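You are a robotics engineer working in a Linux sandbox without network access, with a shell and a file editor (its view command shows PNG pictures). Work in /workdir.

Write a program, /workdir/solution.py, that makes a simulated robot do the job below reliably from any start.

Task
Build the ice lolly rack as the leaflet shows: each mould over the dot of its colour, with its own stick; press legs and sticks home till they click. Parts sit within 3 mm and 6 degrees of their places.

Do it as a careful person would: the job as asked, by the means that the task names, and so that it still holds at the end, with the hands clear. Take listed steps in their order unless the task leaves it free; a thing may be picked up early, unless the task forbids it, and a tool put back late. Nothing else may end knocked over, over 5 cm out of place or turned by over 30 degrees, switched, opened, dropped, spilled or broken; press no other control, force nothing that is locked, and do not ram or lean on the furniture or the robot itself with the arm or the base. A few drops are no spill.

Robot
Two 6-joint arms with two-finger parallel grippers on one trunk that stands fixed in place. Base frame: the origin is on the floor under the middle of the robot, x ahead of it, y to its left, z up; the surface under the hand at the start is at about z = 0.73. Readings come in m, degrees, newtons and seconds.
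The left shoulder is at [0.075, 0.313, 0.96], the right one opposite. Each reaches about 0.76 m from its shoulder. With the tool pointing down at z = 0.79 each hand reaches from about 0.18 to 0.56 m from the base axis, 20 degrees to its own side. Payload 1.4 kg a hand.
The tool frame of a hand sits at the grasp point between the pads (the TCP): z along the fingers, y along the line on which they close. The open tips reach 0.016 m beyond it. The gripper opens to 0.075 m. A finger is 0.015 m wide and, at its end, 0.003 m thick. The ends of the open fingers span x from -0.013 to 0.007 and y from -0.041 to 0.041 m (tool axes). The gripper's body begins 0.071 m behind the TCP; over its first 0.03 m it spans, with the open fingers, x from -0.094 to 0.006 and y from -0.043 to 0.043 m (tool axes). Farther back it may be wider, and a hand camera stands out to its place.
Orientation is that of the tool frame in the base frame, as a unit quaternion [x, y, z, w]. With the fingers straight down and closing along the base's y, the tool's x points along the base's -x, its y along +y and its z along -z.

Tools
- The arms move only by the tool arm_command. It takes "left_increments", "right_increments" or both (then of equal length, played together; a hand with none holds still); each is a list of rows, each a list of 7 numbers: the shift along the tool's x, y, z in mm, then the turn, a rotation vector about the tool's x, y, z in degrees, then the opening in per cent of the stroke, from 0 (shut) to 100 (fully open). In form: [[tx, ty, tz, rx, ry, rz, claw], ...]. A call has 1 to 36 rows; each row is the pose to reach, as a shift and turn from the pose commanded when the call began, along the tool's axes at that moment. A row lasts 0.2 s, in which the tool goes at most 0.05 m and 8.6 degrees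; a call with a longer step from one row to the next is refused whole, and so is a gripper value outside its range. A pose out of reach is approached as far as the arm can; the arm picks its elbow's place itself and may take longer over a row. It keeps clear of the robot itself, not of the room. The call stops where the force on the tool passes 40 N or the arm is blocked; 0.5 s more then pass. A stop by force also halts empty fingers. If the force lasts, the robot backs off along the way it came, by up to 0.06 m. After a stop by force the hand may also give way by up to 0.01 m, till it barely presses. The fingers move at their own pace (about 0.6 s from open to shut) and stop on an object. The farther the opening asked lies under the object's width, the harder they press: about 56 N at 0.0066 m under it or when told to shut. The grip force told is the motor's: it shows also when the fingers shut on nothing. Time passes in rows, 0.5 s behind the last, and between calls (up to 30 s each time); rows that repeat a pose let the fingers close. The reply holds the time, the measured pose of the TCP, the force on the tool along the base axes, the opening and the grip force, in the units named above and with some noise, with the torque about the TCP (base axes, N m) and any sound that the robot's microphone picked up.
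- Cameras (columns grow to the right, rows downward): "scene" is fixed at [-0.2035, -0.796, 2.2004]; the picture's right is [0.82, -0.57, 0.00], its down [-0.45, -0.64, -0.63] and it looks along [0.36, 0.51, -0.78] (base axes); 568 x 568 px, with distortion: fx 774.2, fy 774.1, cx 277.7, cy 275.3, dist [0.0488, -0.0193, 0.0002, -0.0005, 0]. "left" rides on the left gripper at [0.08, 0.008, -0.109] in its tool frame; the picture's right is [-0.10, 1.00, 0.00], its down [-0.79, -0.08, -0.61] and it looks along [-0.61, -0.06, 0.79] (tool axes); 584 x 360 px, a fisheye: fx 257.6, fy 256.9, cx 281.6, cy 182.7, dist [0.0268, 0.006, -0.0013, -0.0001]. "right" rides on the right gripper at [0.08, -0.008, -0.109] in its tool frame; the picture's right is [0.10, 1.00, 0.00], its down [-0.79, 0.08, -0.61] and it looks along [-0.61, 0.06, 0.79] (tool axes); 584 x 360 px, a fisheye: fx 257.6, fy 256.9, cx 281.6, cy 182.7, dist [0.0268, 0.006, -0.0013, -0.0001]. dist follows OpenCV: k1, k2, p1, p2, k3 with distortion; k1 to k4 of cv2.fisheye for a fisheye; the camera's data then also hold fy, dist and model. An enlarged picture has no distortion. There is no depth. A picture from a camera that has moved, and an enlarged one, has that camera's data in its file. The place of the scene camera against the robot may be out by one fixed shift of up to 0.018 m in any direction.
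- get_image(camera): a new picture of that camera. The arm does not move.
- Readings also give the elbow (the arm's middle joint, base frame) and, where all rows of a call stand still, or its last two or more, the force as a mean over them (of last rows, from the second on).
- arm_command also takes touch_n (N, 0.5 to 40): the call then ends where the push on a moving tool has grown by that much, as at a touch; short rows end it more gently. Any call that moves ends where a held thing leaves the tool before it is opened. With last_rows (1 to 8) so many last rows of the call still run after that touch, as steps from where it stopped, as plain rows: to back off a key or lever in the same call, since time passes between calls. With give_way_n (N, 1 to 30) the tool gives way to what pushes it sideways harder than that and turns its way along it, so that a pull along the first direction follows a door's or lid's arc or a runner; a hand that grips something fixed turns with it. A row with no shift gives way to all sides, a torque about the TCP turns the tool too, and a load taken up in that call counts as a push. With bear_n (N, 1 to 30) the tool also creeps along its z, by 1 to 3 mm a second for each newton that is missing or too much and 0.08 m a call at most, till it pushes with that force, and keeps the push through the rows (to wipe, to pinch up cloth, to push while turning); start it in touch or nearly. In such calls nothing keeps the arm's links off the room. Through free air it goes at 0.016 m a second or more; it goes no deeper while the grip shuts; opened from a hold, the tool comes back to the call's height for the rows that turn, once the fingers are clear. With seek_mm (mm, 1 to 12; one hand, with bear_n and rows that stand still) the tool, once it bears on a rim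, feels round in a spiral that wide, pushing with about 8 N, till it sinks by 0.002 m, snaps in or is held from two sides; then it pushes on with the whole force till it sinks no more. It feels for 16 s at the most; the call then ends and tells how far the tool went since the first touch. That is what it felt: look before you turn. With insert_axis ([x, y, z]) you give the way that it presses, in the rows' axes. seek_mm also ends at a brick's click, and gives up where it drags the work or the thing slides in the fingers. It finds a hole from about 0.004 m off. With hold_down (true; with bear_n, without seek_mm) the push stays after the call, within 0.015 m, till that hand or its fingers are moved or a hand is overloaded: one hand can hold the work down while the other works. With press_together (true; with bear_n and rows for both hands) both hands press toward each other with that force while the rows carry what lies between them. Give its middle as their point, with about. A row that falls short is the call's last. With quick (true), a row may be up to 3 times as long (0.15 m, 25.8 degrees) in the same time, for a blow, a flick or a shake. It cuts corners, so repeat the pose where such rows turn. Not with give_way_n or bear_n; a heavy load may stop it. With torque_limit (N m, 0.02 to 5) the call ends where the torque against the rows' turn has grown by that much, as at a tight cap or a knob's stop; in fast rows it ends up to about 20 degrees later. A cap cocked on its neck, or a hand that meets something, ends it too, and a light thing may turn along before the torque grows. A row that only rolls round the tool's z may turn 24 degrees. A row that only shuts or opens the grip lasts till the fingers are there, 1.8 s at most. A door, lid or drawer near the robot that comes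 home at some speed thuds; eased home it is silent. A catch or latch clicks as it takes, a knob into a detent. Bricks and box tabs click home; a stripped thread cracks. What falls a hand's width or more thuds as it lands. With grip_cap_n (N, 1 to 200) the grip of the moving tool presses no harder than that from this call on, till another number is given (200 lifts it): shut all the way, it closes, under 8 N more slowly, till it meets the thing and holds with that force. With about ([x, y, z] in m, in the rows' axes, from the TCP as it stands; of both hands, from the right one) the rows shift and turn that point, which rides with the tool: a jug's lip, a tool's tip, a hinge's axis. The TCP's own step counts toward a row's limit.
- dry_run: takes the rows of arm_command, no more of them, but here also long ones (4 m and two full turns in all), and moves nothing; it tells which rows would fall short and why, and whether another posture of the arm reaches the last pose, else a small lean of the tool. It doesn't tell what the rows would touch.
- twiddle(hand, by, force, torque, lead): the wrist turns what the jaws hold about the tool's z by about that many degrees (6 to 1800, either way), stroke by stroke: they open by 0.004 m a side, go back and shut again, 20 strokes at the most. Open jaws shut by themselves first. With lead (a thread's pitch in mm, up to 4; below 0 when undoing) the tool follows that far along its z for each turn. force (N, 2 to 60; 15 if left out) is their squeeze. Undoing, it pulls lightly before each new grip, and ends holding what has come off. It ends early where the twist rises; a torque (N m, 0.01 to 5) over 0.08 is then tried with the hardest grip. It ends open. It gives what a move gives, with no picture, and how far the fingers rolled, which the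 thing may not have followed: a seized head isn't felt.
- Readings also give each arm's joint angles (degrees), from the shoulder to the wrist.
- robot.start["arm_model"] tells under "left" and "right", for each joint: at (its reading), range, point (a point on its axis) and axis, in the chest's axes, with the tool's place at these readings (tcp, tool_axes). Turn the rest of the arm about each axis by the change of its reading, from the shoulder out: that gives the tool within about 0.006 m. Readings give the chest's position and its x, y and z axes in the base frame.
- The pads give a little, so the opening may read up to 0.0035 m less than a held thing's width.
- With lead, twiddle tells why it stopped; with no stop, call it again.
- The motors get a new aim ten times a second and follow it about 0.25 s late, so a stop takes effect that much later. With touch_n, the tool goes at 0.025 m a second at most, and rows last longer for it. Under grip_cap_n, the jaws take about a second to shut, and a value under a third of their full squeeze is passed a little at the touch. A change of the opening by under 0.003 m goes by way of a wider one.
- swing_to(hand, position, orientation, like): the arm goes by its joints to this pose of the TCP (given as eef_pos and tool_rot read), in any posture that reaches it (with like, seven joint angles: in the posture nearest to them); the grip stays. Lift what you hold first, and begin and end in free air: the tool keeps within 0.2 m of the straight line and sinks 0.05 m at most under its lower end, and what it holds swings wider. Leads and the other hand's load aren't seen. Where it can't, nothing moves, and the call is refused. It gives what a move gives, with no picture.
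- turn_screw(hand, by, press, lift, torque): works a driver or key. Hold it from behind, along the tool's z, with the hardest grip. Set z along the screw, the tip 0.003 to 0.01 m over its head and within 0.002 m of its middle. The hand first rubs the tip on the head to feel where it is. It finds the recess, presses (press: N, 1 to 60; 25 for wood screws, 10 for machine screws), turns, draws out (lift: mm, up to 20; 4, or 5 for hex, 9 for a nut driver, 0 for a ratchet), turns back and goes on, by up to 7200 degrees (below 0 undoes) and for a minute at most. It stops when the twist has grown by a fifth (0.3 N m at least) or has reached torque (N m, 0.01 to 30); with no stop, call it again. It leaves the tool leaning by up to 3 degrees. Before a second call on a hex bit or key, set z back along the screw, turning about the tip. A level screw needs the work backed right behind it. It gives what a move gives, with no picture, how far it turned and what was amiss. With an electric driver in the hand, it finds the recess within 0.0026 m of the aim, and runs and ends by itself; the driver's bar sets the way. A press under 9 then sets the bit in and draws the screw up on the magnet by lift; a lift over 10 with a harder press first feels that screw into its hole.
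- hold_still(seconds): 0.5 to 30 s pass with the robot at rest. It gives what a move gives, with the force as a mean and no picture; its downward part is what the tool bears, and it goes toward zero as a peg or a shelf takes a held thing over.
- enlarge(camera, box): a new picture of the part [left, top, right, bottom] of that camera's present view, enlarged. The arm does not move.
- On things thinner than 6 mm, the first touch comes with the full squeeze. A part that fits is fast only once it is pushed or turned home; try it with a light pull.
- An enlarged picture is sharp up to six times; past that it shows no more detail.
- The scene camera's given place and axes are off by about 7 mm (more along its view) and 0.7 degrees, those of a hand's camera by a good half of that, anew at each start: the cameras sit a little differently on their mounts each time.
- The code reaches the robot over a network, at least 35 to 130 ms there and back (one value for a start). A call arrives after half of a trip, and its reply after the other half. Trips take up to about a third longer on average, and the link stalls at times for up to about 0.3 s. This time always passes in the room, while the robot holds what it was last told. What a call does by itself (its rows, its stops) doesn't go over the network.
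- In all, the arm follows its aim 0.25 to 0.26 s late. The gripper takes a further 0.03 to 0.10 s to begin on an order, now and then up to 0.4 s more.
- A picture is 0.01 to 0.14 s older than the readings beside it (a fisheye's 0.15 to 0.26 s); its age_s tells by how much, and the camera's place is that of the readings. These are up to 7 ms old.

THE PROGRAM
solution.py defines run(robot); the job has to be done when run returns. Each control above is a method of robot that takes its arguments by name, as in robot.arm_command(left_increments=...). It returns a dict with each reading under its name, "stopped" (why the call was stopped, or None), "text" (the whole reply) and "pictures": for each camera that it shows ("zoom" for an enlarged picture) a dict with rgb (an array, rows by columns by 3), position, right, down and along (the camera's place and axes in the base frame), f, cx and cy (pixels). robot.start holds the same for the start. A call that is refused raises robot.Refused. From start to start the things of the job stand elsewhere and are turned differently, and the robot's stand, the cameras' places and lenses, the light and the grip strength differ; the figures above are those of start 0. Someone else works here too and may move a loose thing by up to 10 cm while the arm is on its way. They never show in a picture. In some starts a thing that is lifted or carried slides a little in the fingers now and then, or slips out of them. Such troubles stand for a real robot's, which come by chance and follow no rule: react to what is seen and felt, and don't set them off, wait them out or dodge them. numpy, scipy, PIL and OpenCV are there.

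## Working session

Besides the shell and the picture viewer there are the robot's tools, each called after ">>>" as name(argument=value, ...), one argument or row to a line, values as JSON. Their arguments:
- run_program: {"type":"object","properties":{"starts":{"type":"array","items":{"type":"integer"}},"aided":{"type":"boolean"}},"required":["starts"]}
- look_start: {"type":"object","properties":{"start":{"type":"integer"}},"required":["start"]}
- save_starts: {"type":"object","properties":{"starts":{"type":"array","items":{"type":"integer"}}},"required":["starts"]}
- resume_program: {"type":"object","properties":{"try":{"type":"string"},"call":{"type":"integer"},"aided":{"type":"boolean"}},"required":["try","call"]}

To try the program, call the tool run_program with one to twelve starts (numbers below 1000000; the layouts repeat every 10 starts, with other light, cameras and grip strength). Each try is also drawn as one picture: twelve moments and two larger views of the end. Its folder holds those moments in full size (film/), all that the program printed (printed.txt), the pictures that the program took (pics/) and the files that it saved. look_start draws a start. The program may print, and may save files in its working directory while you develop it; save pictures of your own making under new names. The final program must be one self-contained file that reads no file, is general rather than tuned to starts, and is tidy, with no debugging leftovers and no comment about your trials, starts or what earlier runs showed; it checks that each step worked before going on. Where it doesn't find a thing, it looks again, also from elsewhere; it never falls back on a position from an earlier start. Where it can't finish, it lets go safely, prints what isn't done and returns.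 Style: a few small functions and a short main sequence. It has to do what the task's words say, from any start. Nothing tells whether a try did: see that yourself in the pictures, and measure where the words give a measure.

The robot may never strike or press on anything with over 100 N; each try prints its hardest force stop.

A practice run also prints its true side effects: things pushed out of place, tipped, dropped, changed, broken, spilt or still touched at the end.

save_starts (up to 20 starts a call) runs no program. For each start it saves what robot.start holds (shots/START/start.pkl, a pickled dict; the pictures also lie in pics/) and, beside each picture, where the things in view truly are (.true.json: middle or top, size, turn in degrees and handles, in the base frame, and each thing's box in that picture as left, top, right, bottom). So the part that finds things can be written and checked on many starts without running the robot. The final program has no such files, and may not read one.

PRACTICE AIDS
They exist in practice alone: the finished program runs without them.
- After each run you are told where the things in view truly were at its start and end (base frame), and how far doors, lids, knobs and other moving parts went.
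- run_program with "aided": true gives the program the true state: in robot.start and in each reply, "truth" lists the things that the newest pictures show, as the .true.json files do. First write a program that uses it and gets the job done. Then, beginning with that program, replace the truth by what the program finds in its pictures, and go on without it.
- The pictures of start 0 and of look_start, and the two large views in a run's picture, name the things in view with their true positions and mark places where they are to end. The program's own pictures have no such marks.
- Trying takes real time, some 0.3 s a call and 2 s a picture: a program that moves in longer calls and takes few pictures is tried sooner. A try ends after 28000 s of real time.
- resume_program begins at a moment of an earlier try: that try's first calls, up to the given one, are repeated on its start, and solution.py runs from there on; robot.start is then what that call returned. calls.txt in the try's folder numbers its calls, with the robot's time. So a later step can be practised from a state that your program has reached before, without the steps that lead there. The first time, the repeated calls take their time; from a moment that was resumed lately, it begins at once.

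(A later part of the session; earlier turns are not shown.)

```bash
cd /workdir; cat > st.sh <<'E'
#!/bin/bash
# st.sh run pattern : fetch history of a part
awk -v pat="$2" '/=====/{p=($0~pat)} p' runs/$1/log.txt | grep -E "=====|inspect |try|pre-grasp|gripped|TROUBLE|drag" | awk '{$2="";$3="";$4=""; print}' | sed -E 's/np.float64//g; s/([0-9]\.[0-9]{3})[0-9]+/\1/g; s/ +/ /g' | cut -c1-110 | awk '/ try /{n++; last=$0; next} {if(n) print last" ("n")"; n=0; print}'
E
chmod +x st.sh; ./st.sh 024_start71 "orange stick"; ./st.sh 024_start71 "blue stick"; ./st.sh 024_start78 "blue stick"; ./st.sh 024_start78 "orange mould"
```

```text
#846 ===== orange stick 0
#856 inspect 0.806 [-0.52 -2.33 -1.97 1.1 1.05 0.53] [138]
#856 TROUBLE neither hand can get at the orange stick
#1147 ===== orange stick 1
#1157 inspect 0.762 [ 0.66 -0.47 0.51 -0.06 -0.07 0.16] [184]
#1157 drag {((0.035), (0.0), (0.0)): (5.130), ((0.024), (0.024), (0.0)): (3.188), ((2.143e-18), (0.035), (0.0)
#1157 TROUBLE no finger reaches the spot to press on
#1255 ===== orange stick 2
#1266 inspect 0.743 [ 0.33 0.13 -0. -0.06 -0.03 -0.8 ] [206]
#1266 inspect wider 0.02 0.743 [207]
#1266 drag {((0.035), (0.0), (0.0)): (5.275), ((0.024), (0.024), (0.0)): (3.357), ((2.143e-18), (0.035), (0.0)
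#1266 TROUBLE no finger reaches the spot to press on
#1266 ===== orange stick 3
#1273 inspect 0.644 [ 0.2 -1.11 0.03 -0.17 -0.03 0.45] [208]
#1273 inspect wider 0.02 0.644 [209]
#1283 inspect wider 0.13 0.733 [210]
#1283 try right 7.194 [ 1. 0. 13.23 0.46 223.94 8.76 10.01] (1)
#1287 pre-grasp 0.826 [-0.37 1.12 -0.28 0.12 -0.07 -0.1 ] [211]
#1296 gripped [ 0.48 0.73 0.39 -0.21 0.18 -0.03] 0.001 0.046
#1299 TROUBLE the fingers have missed the orange stick
#1299 ===== orange stick 4
#1307 inspect 0.032 [-1.32 1.04 -4.99 0.63 0.27 0.04] [212]
#1307 inspect wider 0.02 0.813 [213]
#1307 drag {((0.035), (0.0), (0.0)): (15.208), ((0.024), (0.024), (0.0)): (4.114), ((2.143e-18), (0.035), (0.0
#1320 TROUBLE neither hand can get at the orange stick
#1320 ===== orange stick 5
#1326 inspect 0.321 [ 0.42 -0.05 -2.81 -0.11 2.39 -1.07] [214]
#1326 inspect wider 0.02 0.824 [215]
#1326 try right 5.583 [ 0. 1. -1.53 -55.06 38.01 -20.61 10.19] (2)
#1331 pre-grasp 0.869 [ 0.09 -0.15 -0.03 -0.24 -0.45 0.13] [216]
#1335 gripped [-2.59 -9.84 -1.62 -0.06 -0.14 0.42] 0.025 0.002
#1337 TROUBLE the fingers have missed the orange stick
#1337 ===== orange stick 6
#1344 inspect 0.836 [-0.64 0.46 -0.03 0.31 0.42 0.27] [217]
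#1344 try right 5.639 [ 0. 1. 0.35 -51.57 37.96 -24.09 8.33] (2)
#1349 pre-grasp 0.903 [-0.07 0.4 1.59 -0.51 -0.3 0.01] [218]
#1353 gripped [ -4.23 -10.63 -1.58 0.05 -0.21 0.59] 0.026 0.002
#1355 TROUBLE the fingers have missed the orange stick
#1355 ===== orange stick 7
#1361 inspect 0.869 [-0.43 0.92 0.7 -0.7 0.22 -0.88] [219]
#1361 try right 4.726 [ 0. 1. 7.16 -48.19 41.39 -19.95 3.81] (1)
#1365 pre-grasp 0.809 [-0.15 -0.68 1.49 0.08 -0.05 -0.06] [220]
#1370 gripped [ 1.14 0.24 0.35 0.11 0.33 -0.02] 0.002 0.002
#1392 pre-grasp 0.937 [ 1.78 -0.44 1.04 -0.22 0.69 -0.39] [223]
#1395 gripped [ 0.17 -0.47 1.11 0.12 0.08 0.11] 0.009 0.008
#1045 ===== blue stick 0
#1055 inspect 0.908 [-0.3 5.78 -2.26 -0.84 0.1 12.84] [169]
#1055 try right 5.16 [ 1. 1. -9.66 0.12 129.74 0.85 4.54] (1)
#1059 pre-grasp 0.942 [-1.27 -1.02 -0.22 -0.35 -0.11 -0.94] [170]
#1066 gripped [ 8.99 -0.45 2.47 -0.03 1.03 -0.13] 0 0.046
#1068 TROUBLE the fingers have missed the blue stick
#1157 ===== blue stick 1
#1164 inspect 0.889 [10.39 -2.81 5. 0.21 2.42 0.6 ] [185]
#1164 try right 3.594 [ 1. 1. -10.8 1.43 132.01 4.47 -11.85] (1)
#1169 pre-grasp 0.912 [ 1.07 0.05 -0.34 -0.37 -0.06 -0.16] [186]
#1177 gripped [ 1.21 -0.33 0.38 0.04 0.25 -0.08] 0.044 0.046
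#1187 TROUBLE the blue stick has slid in the fingers
#1187 ===== blue stick 2
#1198 pre-grasp 0.743 [-0.26 0.95 1.7 -0.64 1.14 -0.95] [193]
#1203 gripped [ 0.03 0.44 -0.62 0.04 -0.02 0.14] 0.008 0.008
#1090 ===== blue stick 0
#1100 inspect 0.049 [-1.8 0.62 -2.68 -3.23 -4.17 -1.08] [177]
#1100 inspect wider 0.02 0.844 [178]
#1100 try right 4.388 [ 1. 0. 0.15 -24.97 305.36 -23.61 -5.25] (1)
#1104 pre-grasp 0.92 [-0.32 -0.93 0.94 0.25 0.01 -0.06] [179]
#1108 gripped [ 1.09 -0.35 -0.65 -0.13 -0.13 -0.12] 0.002 0.010
#1110 TROUBLE the fingers have missed the blue stick
#1157 ===== blue stick 1
#1166 inspect 0.085 [ 1.24 0.25 6.78 -5.58 0.88 1.41] [189]
#1166 inspect wider 0.02 0.253 [190]
#1176 inspect wider 0.13 0.306 [191]
#1253 inspect 0.904 [ 0.96 1.44 -0.4 -0.13 -1.45 -0.48] [192]
#1253 try right 3.249 [ 0. 0. -0.5 -21.05 320.69 -3.51 -4.01] (1)
#1257 pre-grasp 0.726 [-2.51 0.41 -0.9 0.21 0.61 0. ] [193]
#1265 gripped [ 0.61 0.43 -0.22 0.06 0.14 -0.09] 0.002 0.002
#1276 pre-grasp 0.660 [ 0.63 -0.22 -0.39 0.13 -0.03 0.52] [195]
#1279 gripped [ 0.45 0.38 -0.22 0.16 0.01 0. ] 0.009 0.008
#479 ===== orange mould 0
#489 inspect 0.398 [ 0.17 -3.8 1.12 -6.89 -0.98 -1.86] [063]
#489 inspect wider 0.02 0.749 [064]
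#489 TROUBLE neither hand can get at the orange mould
#681 ===== orange mould 1
#691 inspect 0.723 [-0.47 0.62 -0.85 0.2 0.28 -0.75] [111]
#691 inspect wider 0.02 0.743 [112]
#691 try left 8.613 [ 1. 1. 10.04 -50.77 318.37 -21.44 7.02] (1)
#691 drag {((0.035), (0.0), (0.0)): (5.377), ((0.024), (0.024), (0.0)): (17.178), ((-0.035), (4.286e-18), (0.0
#707 TROUBLE neither hand can get at the orange mould
#709 ===== orange mould 2
#715 inspect 0 [ 0. 0. -0. -0. 0. 0.] [113]
#715 inspect wider 0.02 0.831 [114]
#715 drag {((0.035), (0.0), (0.0)): (14.303), ((0.024), (0.024), (0.0)): (17.166), ((-0.035), (4.286e-18), (0.
#732 TROUBLE neither hand can get at the orange mould
#732 ===== orange mould 3
#739 inspect 0 [ 0. 0. 0. -0. 0. -0.] [115]
#739 inspect wider 0.02 0.767 [116]
#739 try left 6.826 [ 1. 1. 10.61 1.51 324.59 -0.31 20.13] (1)
#743 pre-grasp 0.735 [ 0.25 0.16 0.79 -0.45 -0.28 0.03] [117]
#751 gripped [-0.88 0.89 -0.14 -0.32 -0.21 -0.07] 0.046 0.048
#780 pre-grasp 0.935 [-0.61 -1.56 -0.32 -0.14 0.66 -0.38] [123]
#783 gripped [0.27 0.09 0.23 0.13 0.01 0.02] 0.022 0.022
```

```bash
cd /workdir; ls; wc -l src/*; cat build.sh; cat edit.py
```

```text
__pycache__
build.sh
dev.py
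dev2.py
edit.py
ev.sh
exp
fake.py
lg.sh
lib.py
mont.py
old
pics
rp.py
runs
shots
solution.py
src
st.sh
start0
t1.py
t10.py
t11.py
t12.py
t13.py
t14.py
t15.py
t16.py
t17.py
t18.py
t19.py
t2.py
t20.py
t21.py
t22.py
t23.py
t24.py
t25.py
t26.py
t27.py
t28.py
t29.py
t3.py
t30.py
t31.py
t32.py
t33.py
t34.py
t35.py
t36.py
t37.py
t38.py
t39.py
t4.py
t40.py
t41.py
t42.py
t43.py
t44.py
t45.py
t46.py
t47.py
t48.py
t49.py
t5.py
t50.py
t51.py
t52.py
t53.py
t54.py
t55.py
t6.py
t7.py
t8.py
t9.py
v
   174 src/a_geom.py
    96 src/b_view.py
   160 src/c_shape.py
    78 src/d_model.py
   159 src/e_fit.py
   283 src/f_arm.py
   117 src/g_room.py
   148 src/h_find.py
   177 src/i_plan.py
    55 src/j_parts.py
   253 src/k_moves.py
   258 src/l_place.py
   119 src/m_main.py
  2077 total
#!/bin/bash
# usage: build.sh files...  -> solution.py
cd /workdir; cat src/[a-y]_*.py > lib.py; cat lib.py "$@" > solution.py; python3 -m py_compile solution.py
def sub(p,*pairs):
    p='/workdir/src/'+p+'.py'; s=open(p).read()
    for a,b in zip(pairs[::2],pairs[1::2]):
        assert s.count(a)==1,(p,a,s.count(a)); s=s.replace(a,b)
    open(p,'w').write(s)
```

```bash
cd /workdir; cat src/a_geom.py src/b_view.py src/c_shape.py src/d_model.py
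```

```text
import contextlib
import copy
import functools
from itertools import chain, islice
from typing import NamedTuple

import cv2
import numpy as np
from scipy import ndimage
from scipy.linalg import block_diag
from scipy.optimize import least_squares, linear_sum_assignment
from scipy.spatial.distance import cdist
from scipy.spatial.transform import Rotation

# ---------------------------------------------------------------- poses

X, Y, Z = np.eye(3)


def length(v):
    return np.linalg.norm(v, axis=-1)


def unit(v):
    return v / np.maximum(length(v), 1e-12)[..., None]


def pose(shift=(0, 0, 0), turn=(0, 0, 0)):
    """A 4x4 pose from a shift and a rotation (a matrix, or a rotation vector in degrees)."""
    T = np.eye(4)
    turn = np.asarray(turn, float)
    T[:3, :3] = turn if turn.ndim == 2 else cv2.Rodrigues(np.radians(turn))[0]
    T[:3, 3] = shift
    return T


def inv(T):
    return np.linalg.inv(T)


def carry(T, points):
    """The points moved by the pose T, or by each of a stack of poses."""
    points = np.asarray(points, float)
    if T.ndim == 2:
        return points @ T[:3, :3].T + T[:3, 3]
    return points @ np.swapaxes(T[..., :3, :3], -1, -2) + T[..., None, :3, 3]


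def turn_of(T):
    """The rotation vector of a pose, in degrees."""
    return Rotation.from_matrix(T[..., :3, :3]).as_rotvec(degrees=True)


def nudge(step):
    """The pose for a step of three shifts in mm and three turns in degrees."""
    return pose(np.asarray(step[:3]) / 1000, step[3:])


def step_of(T):
    return np.concatenate([T[..., :3, 3] * 1000, turn_of(T)], -1)


def shifted(T, by):
    """The pose T shifted along the room's axes."""
    move = np.zeros(np.shape(by)[:-1] + (4, 4))
    move[..., :3, 3] = by
    return T + move


def gap(A, B):
    """Distance and angle between two poses."""
    D = inv(A) @ B
    return length(D[..., :3, 3]), length(turn_of(D))


def line(A, B, step=0.01, degrees=3):
    """Poses along the straight way from A to B, without A."""
    far, angle = gap(A, B)
    count = int(max(far / step, angle / degrees)) + 1
    return np.array([A @ nudge(step_of(inv(A) @ B) * (k + 1) / count) for k in range(count)])


def spin(axis, degrees):
    """Poses that turn about the x, y or z axis (0, 1, 2)."""
    a = np.radians(np.asarray(degrees, float))
    T = np.broadcast_to(np.eye(4), a.shape + (4, 4)).copy()
    i, j = (axis + 1) % 3, (axis + 2) % 3
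    T[..., i, i] = T[..., j, j] = np.cos(a)
    T[..., j, i] = np.sin(a)
    T[..., i, j] = -np.sin(a)
    return T


# ---------------------------------------------------------------- the arms

SIDE = {"left": 1, "right": -1}
SHOULDER = {hand: np.array([0.06, 0.3 * side, 0.96]) for hand, side in SIDE.items()}
JOINT_MIN = np.array([-148, -88, 2, -88, -88, -118.0])
JOINT_MAX = np.array([148, 118, 160, 88, 88, 118.0])
UPPER_ARM, FOREARM, WRIST = 0.264, np.array([0.245, 0, 0.06]), 0.074
WRIST_TO_TCP, TCP_TO_CAMERA = np.array([0.044, 0, 0.1663]), np.array([0.088, 0, -0.121])
LINK_WEIGHTS = [(0, (0, 0, 0)), (1.4, (0, 0, 0.13)), (1.0, (0.12, 0, 0.05)), (0.45, (0.02, 0, -0.05)),
                (0.35, (0, 0, -0.02)), (0.8, (0.01, 0, 0.08))]
JOINT_AXES = (Z, Y, Y, Y, -X, Z)
JOINT_GIVE = np.degrees(1 / np.array([80, 80, 80, 10, 10, 10]))
POINTING_DOWN = np.diag([-1.0, 1, -1, 1])


def joints_of(hand, reply):
    """The six joint angles, with the same signs for both arms."""
    a, s = reply[hand + "_joint angles"], -SIDE[hand]
    return np.array([s * a[0], a[1], a[3], a[4], s * (a[5] - 90), s * a[6]])


def link_frames(hand, q):
    """The frames of the six joints and of the tool."""
    q = np.asarray(q, float)
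    f1 = pose(SHOULDER[hand]) @ spin(2, q[..., 0])
    f2 = f1 @ pose((0.02, 0, 0)) @ spin(1, q[..., 1])
    f3 = f2 @ pose((0, 0, UPPER_ARM)) @ spin(1, q[..., 2] - 90)
    f4 = f3 @ pose(FOREARM) @ spin(1, q[..., 3] - 90)
    f5 = f4 @ pose((0, 0, -WRIST)) @ spin(0, -q[..., 4])
    f6 = f5 @ POINTING_DOWN @ spin(2, q[..., 5])
    return f1, f2, f3, f4, f5, f6, f6 @ pose(WRIST_TO_TCP)


def forward(hand, q):
    return link_frames(hand, q)[-1]


def inverse(hand, T, offsets=np.zeros(6)):
    """The joint angles for tool poses, and the degrees they keep from their ends (under 0: no reach)."""
    w = T[..., :3, 3] - T[..., :3, :3] @ WRIST_TO_TCP - SHOULDER[hand]
    q1 = np.degrees(np.arctan2(w[..., 1], w[..., 0]))
    M = spin(2, -q1) @ T
    q5 = -np.degrees(np.arcsin(np.clip(M[..., 1, 2], -1, 1)))
    pitch = np.arctan2(-M[..., 0, 2], -M[..., 2, 2])
    N = POINTING_DOWN @ spin(0, q5) @ spin(1, -np.degrees(pitch)) @ M
    q6 = np.degrees(np.arctan2(N[..., 1, 0], N[..., 0, 0]))
    r = np.hypot(w[..., 0], w[..., 1]) - 0.02 + WRIST * np.sin(pitch)
    h = w[..., 2] + WRIST * np.cos(pitch)
    fore = np.linalg.norm(FOREARM)
    c = (r * r + h * h - UPPER_ARM ** 2 - fore ** 2) / (2 * UPPER_ARM * fore)
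    bend = np.arccos(np.clip(c, -1, 1))
    q2 = np.degrees(np.arctan2(r, h) - np.arctan2(fore * np.sin(bend), UPPER_ARM + fore * np.cos(bend)))
    q3 = np.degrees(bend + np.arctan2(FOREARM[2], FOREARM[0]))
    q4 = (np.degrees(pitch) - q2 - q3) % 360 - 180
    q = np.stack([q1, q2, q3, q4, q5, q6], -1)
    camera = (spin(1, -q2) @ pose((-0.02, 0, 0)) @ spin(2, -q1) @ shifted(T, -SHOULDER[hand]) @ (*TCP_TO_CAMERA, 1))[..., :3]
    from_upper_arm = length(camera - camera.clip((0, 0, -0.07), (0, 0, UPPER_ARM)))
    spare = np.min([np.minimum(q - offsets - JOINT_MIN, JOINT_MAX - q + offsets).min(-1),
                    np.degrees(bend) - offsets[2] - 8, (from_upper_arm - 0.07) / 0.003], 0)
    return q, np.where(c < 1, spare, -10 - 100 * (c - 1))


def tool_of(hand, reply):
    return pose(reply[hand + "_eef_pos"], Rotation.from_quat(reply[hand + "_tool_rot"]).as_matrix())


def push_torques(hand, q, point, force):
    """The joint torques with which a point in the tool's frame pushes with a force."""
    frames = link_frames(hand, q)
    at = frames[-1][..., :3, :3] @ point + frames[-1][..., :3, 3]
    return np.stack([(np.cross(at - F[..., :3, 3], force) * (F[..., :3, :3] @ axis)).sum(-1)
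                     for F, axis in zip(frames, JOINT_AXES)], -1)


def weight_torques(hand, q):
    """The torque of the arm's own weight on each joint."""
    frames, torques, mass, moment = link_frames(hand, q), [], 0, 0
    for F, axis, (kg, middle) in list(zip(frames, JOINT_AXES, LINK_WEIGHTS))[::-1]:
        mass, moment = mass + kg, moment + kg * (F[..., :3, :3] @ middle + F[..., :3, 3])
        torques.append((np.cross(moment - mass * F[..., :3, 3], -9.81 * Z) * (F[..., :3, :3] @ axis)).sum(-1))
    return np.stack(torques[::-1], -1)


# ---------------------------------------------------------------- pictures

OCTAGON = spin(2, np.arange(0, 360, 45))[:, :2, 0]


def camera_of(picture):
    u, _, vt = np.linalg.svd(np.array([picture[k] for k in ("right", "down", "along")]).T)
    return pose(picture["position"], u @ vt)


def sample(image, pixels):
    pixels = pixels.astype(np.float32)
    return cv2.remap(image, pixels[..., 0], pixels[..., 1], cv2.INTER_LINEAR, borderMode=cv2.BORDER_REPLICATE)


class View:
    """A picture with its lens, the pose of its camera, and the depth of the robot's own body in it."""

    def __init__(self, picture, T, balls=(), white=230):
        self.rgb, self.T, self.white, self.maps = picture["rgb"], T, white, {}
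        self.size = np.array(self.rgb.shape[1::-1])
        self.f = np.array([picture["f"], picture.get("fy", picture["f"])])
        self.centre = np.array([picture["cx"], picture["cy"]])
        self.dist = picture["dist"] if picture.get("model") == "fisheye" else None
        self.smooth = cv2.GaussianBlur(self.rgb.astype(np.float32), (0, 0), 0.8)
        self.depth = self.depth_of(balls)

    def depth_of(self, balls):
        depth, balls = np.full(self.size[::-1], 9, np.float32), carry_balls(inv(self.T), np.reshape(balls, (-1, 4)))
        for ball in balls[np.argsort(-length(balls[:, :3]))]:
            across = unit(np.cross(ball[:3], (1, 0.01, 0)))
            rim = ball[:3] + (1.3 * ball[3] + 0.002) * OCTAGON @ [across, np.cross(unit(ball[:3]), across)]
            if rim[:, 2].min() > 0.015:
                cv2.fillConvexPoly(depth, np.rint(self.lens(rim)).astype(np.int32), float(length(ball[:3]) - 0.015))
        return depth

    def lens(self, p):
        """Pixels of points given in the camera's frame."""
        if self.dist is None:
            return p[..., :2] / np.maximum(p[..., 2:], 1e-4) * self.f + self.centre
        k, r = self.dist, np.maximum(np.hypot(p[..., 0], p[..., 1]), 1e-9)
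        t = np.minimum(np.arctan2(r, p[..., 2]), 1.7)
        s = t * t
        return p[..., :2] * (t * (1 + s * (k[0] + s * (k[1] + s * (k[2] + s * k[3])))) / r)[..., None] * self.f + self.centre

    def pixels(self, points):
        return self.lens(carry(inv(self.T), points))

    def shows(self, points, pixels):
        """Which points lie in the picture and not behind the robot."""
        held = pixels.clip(4, self.size - 5)
        column, row = np.moveaxis(held.astype(int), -1, 0)
        return (held == pixels).all(-1) & (length(points - self.T[:3, 3]) < self.depth[row, column])

    def without(self, things, but=None):
        """This picture with the things blotted out, but for pixels with a certain look."""
        view, mask = copy.copy(self), np.zeros(self.depth.shape, np.uint8)
        for T, shape in things:
            for solid in shape.solids:
                corners = carry(inv(self.T) @ T, solid.corners)
                corners = corners[corners[:, 2] > 0.2 * length(corners)]
                if len(corners):
                    cv2.fillConvexPoly(mask, cv2.convexHull(np.rint(self.lens(corners)).astype(np.int32)), 1)
        view.depth = np.where(mask & (self.likeness(but) < 0.4 if but else 1), 0, self.depth)
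        return view

    def likeness(self, look):
        """How much each pixel looks like that colour or material, from 0 to 1."""
        if look not in self.maps:
            self.maps.clear()
            self.maps[look] = likeness(self.smooth / self.white, look).astype(np.float32)
        return self.maps[look]


def ramp(value, low, high):
    return ((value - low) / (high - low)).clip(0, 1)


def likeness(rgb, look):
    if look == "white":
        return rgb.min(2).clip(0, 1)
    hue, saturation, value = cv2.split(cv2.cvtColor(rgb, cv2.COLOR_RGB2HSV))
    if look == "grey":
        return ramp(saturation, 0.36, 0.08) * ramp(value, 1.4, 0.5) * ramp(value, 0.04, 0.1)
    dull, lowest, highest = COLOURS[look]
    hue = (hue - lowest[0] + 180) % 360 + lowest[0] - 180
    low, high = (np.interp(saturation, (0.3, 0.52, 0.7, 1), bound) for bound in (lowest, highest))
    return ramp(np.minimum(hue - low, high - hue), -2, 1) * ramp(saturation, 0.7 * dull, 1.2 * dull) * ramp(value, 0.03, 0.08)


# The least saturation of each colour, and its lowest and highest hue at the saturations 0.3, 0.52, 0.7 and 1.
COLOURS = {"red": (0.3, (-14, -12, -10, -8), (8, 13, 12, 6)), "orange": (0.28, (14, 16, 15, 9), (24, 24, 32, 29)),
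           "yellow": (0.36, (44, 37, 35, 33), (62, 60, 58, 55)), "green": (0.2, (62, 66, 80, 90), (150, 150, 150, 150)),
           "blue": (0.3, (216, 213, 212, 212), (250, 242, 242, 242)), "purple": (0.17, (256, 254, 254, 254), (345, 310, 300, 300))}


# ---------------------------------------------------------------- shapes (sizes in mm, frames in m)

BEVELS = unit(np.array([(x, y, z) for x in (-1, 0, 1) for y in (-1, 0, 1) for z in (-1, 0, 1) if x or y or z], float))


def ring(size, radius, z, at=(0, 0), like=None):
    """Points round a level rectangle with round corners, and their outward directions."""
    counts = [int(np.clip((s - 2 * radius) / (2.0 if s < 100 else 4.0), 2, 80)) for s in like or size]
    points, outward = [], []
    for k in range(4):
        out, along = np.rint(spin(2, 90 * k)[:3, :2].T)
        reach, half, n = size[k % 2] / 2, size[1 - k % 2] / 2 - radius, counts[1 - k % 2]
        for s in (np.arange(n) + 0.5) / n * 2 - 1:
            points.append(out * reach + along * half * s)
            outward.append(out)
        for a in np.radians([0, 22.5, 45, 67.5, 90]):
            outward.append(out * np.cos(a) + along * np.sin(a))
            points.append(out * (reach - radius) + along * half + outward[-1] * radius)
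    return (np.array(points) + (*at, z)) / 1000, np.array(outward)


class Block:
    """A convex solid between two level rectangles with round corners."""

    def __init__(self, z0, z1, size, top=None, radius=0.5, at=(0, 0)):
        self.low, self.out = ring(size, radius, z0, at)
        self.high = ring(top or size, radius, z1, at, like=size)[0]
        self.along = np.cross(Z, self.out)
        self.side = unit(np.cross(self.along, self.high - self.low))
        self.corners = np.vstack([self.low, self.high])
        self.normals = np.unique(np.vstack([self.side, BEVELS]).round(4), axis=0)
        self.offsets = (self.corners @ self.normals.T).max(0)
        self.box = np.array([(x, y, z) for x in (0, 1) for y in (0, 1) for z in (0, 1)]) \
            * np.ptp(self.corners, axis=0) + self.corners.min(0)

    def distance(self, points):
        return (points @ self.normals.T - self.offsets).max(-1)

    def crossed(self, eye, points, grow=0.0, beyond=1.0):
        """Which of the lines from the eye to the points (or so many times as far) pass through the solid."""
        start = (self.offsets + grow - self.normals @ eye)[:, None]
        rate = self.normals @ (points - eye).T
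        t = start / np.where(np.abs(rate) < 1e-12, 1e-12, rate)
        return np.where(rate < 0, t, 0).max(0) < np.minimum(np.where(rate >= 0, t, beyond).min(0), beyond)

    def edges(self, eye):
        """Points on the outline seen from the eye, with the outline's direction and its outward side."""
        facing = ((eye - self.low) * self.side).sum(1) > 0
        found = []
        for rim, up in ((self.high, Z), (self.low, -Z)):
            pick = facing != ((eye - rim[0]) @ up > 0)
            found.append((rim[pick], self.along[pick], self.side[pick] + up))
        count = int((self.high[0, 2] - self.low[0, 2]) / 0.002)
        share = (np.arange(count) + 0.5)[:, None] / max(1, count)
        for i in np.flatnonzero(facing != np.roll(facing, 1)):
            rise = self.high[i] - self.low[i]
            found.append((self.low[i] + share * rise, share * 0 + unit(rise), share * 0 + self.side[i] + self.side[i - 1]))
        return [np.vstack(column) for column in zip(*found)]

    def skin(self):
        """Points on the solid's sides, with their outward directions."""
        count = int((self.high[0, 2] - self.low[0, 2]) / 0.007) + 2
        return np.linspace(self.low, self.high, count).reshape(-1, 3), np.tile(self.out, (count, 1))


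def box(x, y, z):
    return Block(*z, (x[1] - x[0], y[1] - y[0]), at=(np.mean(x), np.mean(y)))


def thinned(points, spacing):
    """The indices of one point in each cell of a grid."""
    return np.unique(np.rint(points / spacing), axis=0, return_index=True)[1]


class Shape:
    """A thing made of solids. If it has rims, those of its top face are what is looked for in pictures from above."""

    def __init__(self, solids, rims=(), holes=()):
        self.solids = solids
        self.corners = np.vstack([s.corners for s in solids])
        self.middle = (self.corners.min(0) + self.corners.max(0)) / 2
        self.radius = length(self.corners - self.middle).max()
        self.balls = np.insert(self.skin(0.007)[0], 3, 0, axis=1)
        self.rim = [np.vstack(column) for column in zip(*(list(rims) + [(p, -n) for p, n in holes]))]

    def points(self, T, wider=0.0):
        """Points on the skin of the shape at the pose T, or so much farther out."""
        points = self.balls[:, :3]
        return carry(T, points + wider * unit(points - self.middle))

    def distance(self, points):
        return np.min([solid.distance(points) for solid in self.solids], 0)

    def skin(self, spacing):
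        points, out = (np.vstack(column) for column in zip(*(solid.skin() for solid in self.solids)))
        keep = thinned(points, spacing)
        return points[keep], out[keep]

    def edges(self, eye):
        if self.rim and eye[2] > self.middle[2]:
            points, out = self.rim
            keep = eye[2] - points[:, 2] > 0.12 * length(eye - points)
            return points[keep], np.cross(Z, out[keep]), out[keep]
        found = []
        for solid in self.solids:
            points, along, out = solid.edges(eye)
            free = np.ones(len(points), bool)
            for other in self.solids:
                if other is not solid:
                    free &= ~other.crossed(eye, points, 0.0003, 9)
            found.append((points[free], along[free], out[free]))
        return [np.vstack(column) for column in zip(*found)]


def solids_near(things, low, high):
    """The solids of the things, a list of (pose, shape), that reach into a box; each with its own box."""
    for T, shape in things:
        for solid in shape.solids:
            corners = carry(T, solid.box)
            if (corners.min(0) < high).all() and (corners.max(0) > low).all():
                yield inv(T), solid, corners.min(0), corners.max(0)


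def clearance(balls, things, others=(), most=0.03):
    """How far each set of balls (x, y, z, radius) keeps from the things and from other balls, up to the most."""
    if balls.size > 200000:
        return np.concatenate([clearance(half, things, others, most) for half in np.array_split(balls, 2)])
    flat = balls.reshape(-1, 4)
    centre, reach = flat[:, :3], flat[:, 3:] + most
    lows, highs, free = (centre - reach).T.copy(), (centre + reach).T.copy(), np.full(len(flat), most)

    def within(low, high):
        return np.flatnonzero(((highs > low[:, None]) & (lows < high[:, None])).all(0))

    for back, solid, low, high in solids_near(things, lows.min(1), highs.max(1)):
        i = within(low, high)
        free[i] = np.minimum(free[i], solid.distance(carry(back, centre[i])) - flat[i, 3])
    for k in range(0, len(others), 25):
        group = others[k:k + 25]
        i = within((group[:, :3] - group[:, 3:]).min(0), (group[:, :3] + group[:, 3:]).max(0))
        free[i] = np.minimum(free[i], (cdist(centre[i], group[:, :3]) - group[:, 3]).min(1) - flat[i, 3])
    return free.reshape(balls.shape[:-1]).min(-1)


def hidden(things, eye, points, grow=0.0015):
    """Which points lie behind one of the things."""
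    behind = np.zeros(len(points), bool)
    span = np.vstack([points, eye])
    for back, solid, _, _ in solids_near(things, span.min(0), span.max(0)):
        behind |= solid.crossed(carry(back, eye), carry(back, points), grow)
    return behind


def shaded(balls, eye, points):
    """Which points lie behind one of the balls."""
    ways = points - eye
    share = ((balls[:, :3] - eye) @ ways.T / (ways ** 2).sum(1)).clip(0, 1)
    return (length(eye + share[..., None] * ways - balls[:, None, :3]) < balls[:, 3:] + 0.002).any(0)


# ---------------------------------------------------------------- the parts, the furniture and the robot's body

HOLE_Y = [100, 60, 20, -20, -60, -100]
DOT_X, SLOT_Y = -37.9, 137
BOARD_Z, TABLE_Z = -17, -28

# The room's frame lies in the middle of the rack base's top face, with x across it and the dots on the side of -x.
BASE = Shape([Block(-17, 0, (91.7, 303.6), radius=12.5)],
             rims=[ring((91.7, 303.6), 12.5, 0)],
             holes=[ring((58.4, 242.3), 7.7, 0)] + [ring((37, 9.1), 1, 0, (0, y)) for y in (SLOT_Y, -SLOT_Y)]
             + [ring((9.6, 9.6), 4.8, 0.5, (DOT_X, y)) for y in HOLE_Y])
PLATE = Shape([Block(-6, 0, (56, 298), radius=8.5)],
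              rims=[ring((56, 298), 8.5, 0)],
              holes=[ring((40.7, 25.1), 5, 0, (0, y)) for y in HOLE_Y]
              + [ring((21.3, 9.7), 1, 0, (0, y)) for y in (SLOT_Y, -SLOT_Y)])
PAN = Shape([Block(0, 23, (56, 240), radius=7)], rims=[ring((56, 240), 7, 23)])
LEG = Shape([Block(-12, 0, (36, 8), radius=1), Block(0, 70, (56, 8), radius=1), Block(70, 84, (20, 8), radius=1)])
MOULD = Shape([Block(-65, -63, (32, 16), (34, 18), radius=6), Block(-63, 0, (34, 18), (40, 23.6), radius=6.5),
               Block(0, 2.4, (48, 30), radius=7), Block(2.4, 15, (39.8, 23.9), radius=6)])
STICK = Shape([Block(-58, -5.8, (11.9, 2.6), radius=0.8), Block(-5.8, 0, (33, 17), radius=4),
               Block(0, 2.8, (46, 28), radius=7), Block(2.8, 36.3, (20, 9.6), radius=4),
               Block(36.3, 37.8, (20, 9.6), (18, 7.6), radius=3.5)])


def wooden_rack(x, side):
    posts = [box(x, sorted(side * np.array(y)), (BOARD_Z, 48)) for y in ((164, 170), (421, 427))]
    rails = [box(edge, sorted((side * 164, side * 427)), (39, 48)) for edge in ((x[0], x[0] + 8), (x[1] - 8, x[1]))]
    return posts + rails


GROUND = [(pose(), Shape([box((-230, 900), (-790, 900), (-80, TABLE_Z)), box((-190, 152), (-432, 432), (-40, BOARD_Z))]))]
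WOODWORK = [(pose(), Shape(wooden_rack((77, 123), -1) + wooden_rack((74, 126), 1)
                           + [Block(BOARD_Z, -3, (62, 9), at=(-80, y + side)) for y in (255, 335) for side in (9.5, -9.5)]
                           + [Block(BOARD_Z, -3, (12, 28), at=(x, y)) for y in (255, 335) for x in (-105, -55)]
                           + [Block(BOARD_Z, -5, (70, 10), at=(-125, y)) for y in (120, -120)]))]
BASKETS = Shape([Block(TABLE_Z, 31, (360, 226), (386, 250), 14, (12, 602)), box((-150, 190), (510, 700), (31, 50)),
                 box((380, 700), (-350, 350), (TABLE_Z, 70)), box((200, 380), (-210, 210), (TABLE_Z, 30))])
LEAFLET = (pose((0.16, 0, TABLE_Z / 1000), (0, 30, 0)), Shape([box((0, 15), (-212, 212), (0, 315))]))
PALE_THINGS = [(pose(), BASKETS), LEAFLET]
UNSEEN_PARTS = [(pose(), Shape([box((-200, 350), (-700, 600), (TABLE_Z, 85))]))]
STAND = Shape([box((-200, 160), (-420, 420), (810, 870)), box((-60, 60), (-60, 60), (870, 1700))])


def row_of_balls(a, b, radius):
    count = int(length(np.subtract(a, b)) / (1.5 * radius) + 1.8)
    return np.c_[np.linspace(a, b, count), np.full(count, radius)] / 1000


def finger_balls():
    """The finger on the side of +y, with the grip shut."""
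    rows = []
    for z in (14.4, 11.5, 8, 4, -1, -7, -14, -22, -31, -41, -52):
        r = np.interp(z, (-50, -10, 16), (12.5, 4.5, 1.5))
        back = np.interp(z, (-50, -38, -22, 16), (-97, -56, -37, -3))
        rows.append(row_of_balls((7 - r, r, z), (back + r, r, z), r))
    return np.vstack(rows)


FINGER = finger_balls()
PALM = np.vstack([row_of_balls((-3, y, -75), (-89, y, -75), 14) for y in (-33, -11, 11, 33)]
                 + [row_of_balls((-44, 0, -100), (-44, 0, -190), 32), row_of_balls((-84, 0, -97), (-84, 0, -97), 20)])
CAMERA = {hand: np.vstack([row_of_balls((-10, 0, -124), (70, 7 * side, -124), 8), [(*TCP_TO_CAMERA + 0.009 * side * Y, 0.018)]])
          for hand, side in SIDE.items()}
LINK_BALLS = {1: row_of_balls((0, 0, 110), (0, 0, 264), 50), 2: row_of_balls((0, 0, 55), (245, 0, 60), 48),
              4: row_of_balls((-10, 0, 0), (80, 0, 0), 37)}


def carry_balls(T, balls):
    centres = carry(T, balls[..., :3])
    return np.concatenate([centres, np.broadcast_to(balls[..., 3:], centres.shape[:-1] + (1,))], -1)


def finger_pair(opening):
    """The balls of both fingers for an opening, or for each of several."""
    finger = FINGER + np.asarray(opening)[..., None, None] * (0, 0.5, 0, 0)
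    return np.concatenate([finger, finger * (1, -1, 1, 1)], -2)
```

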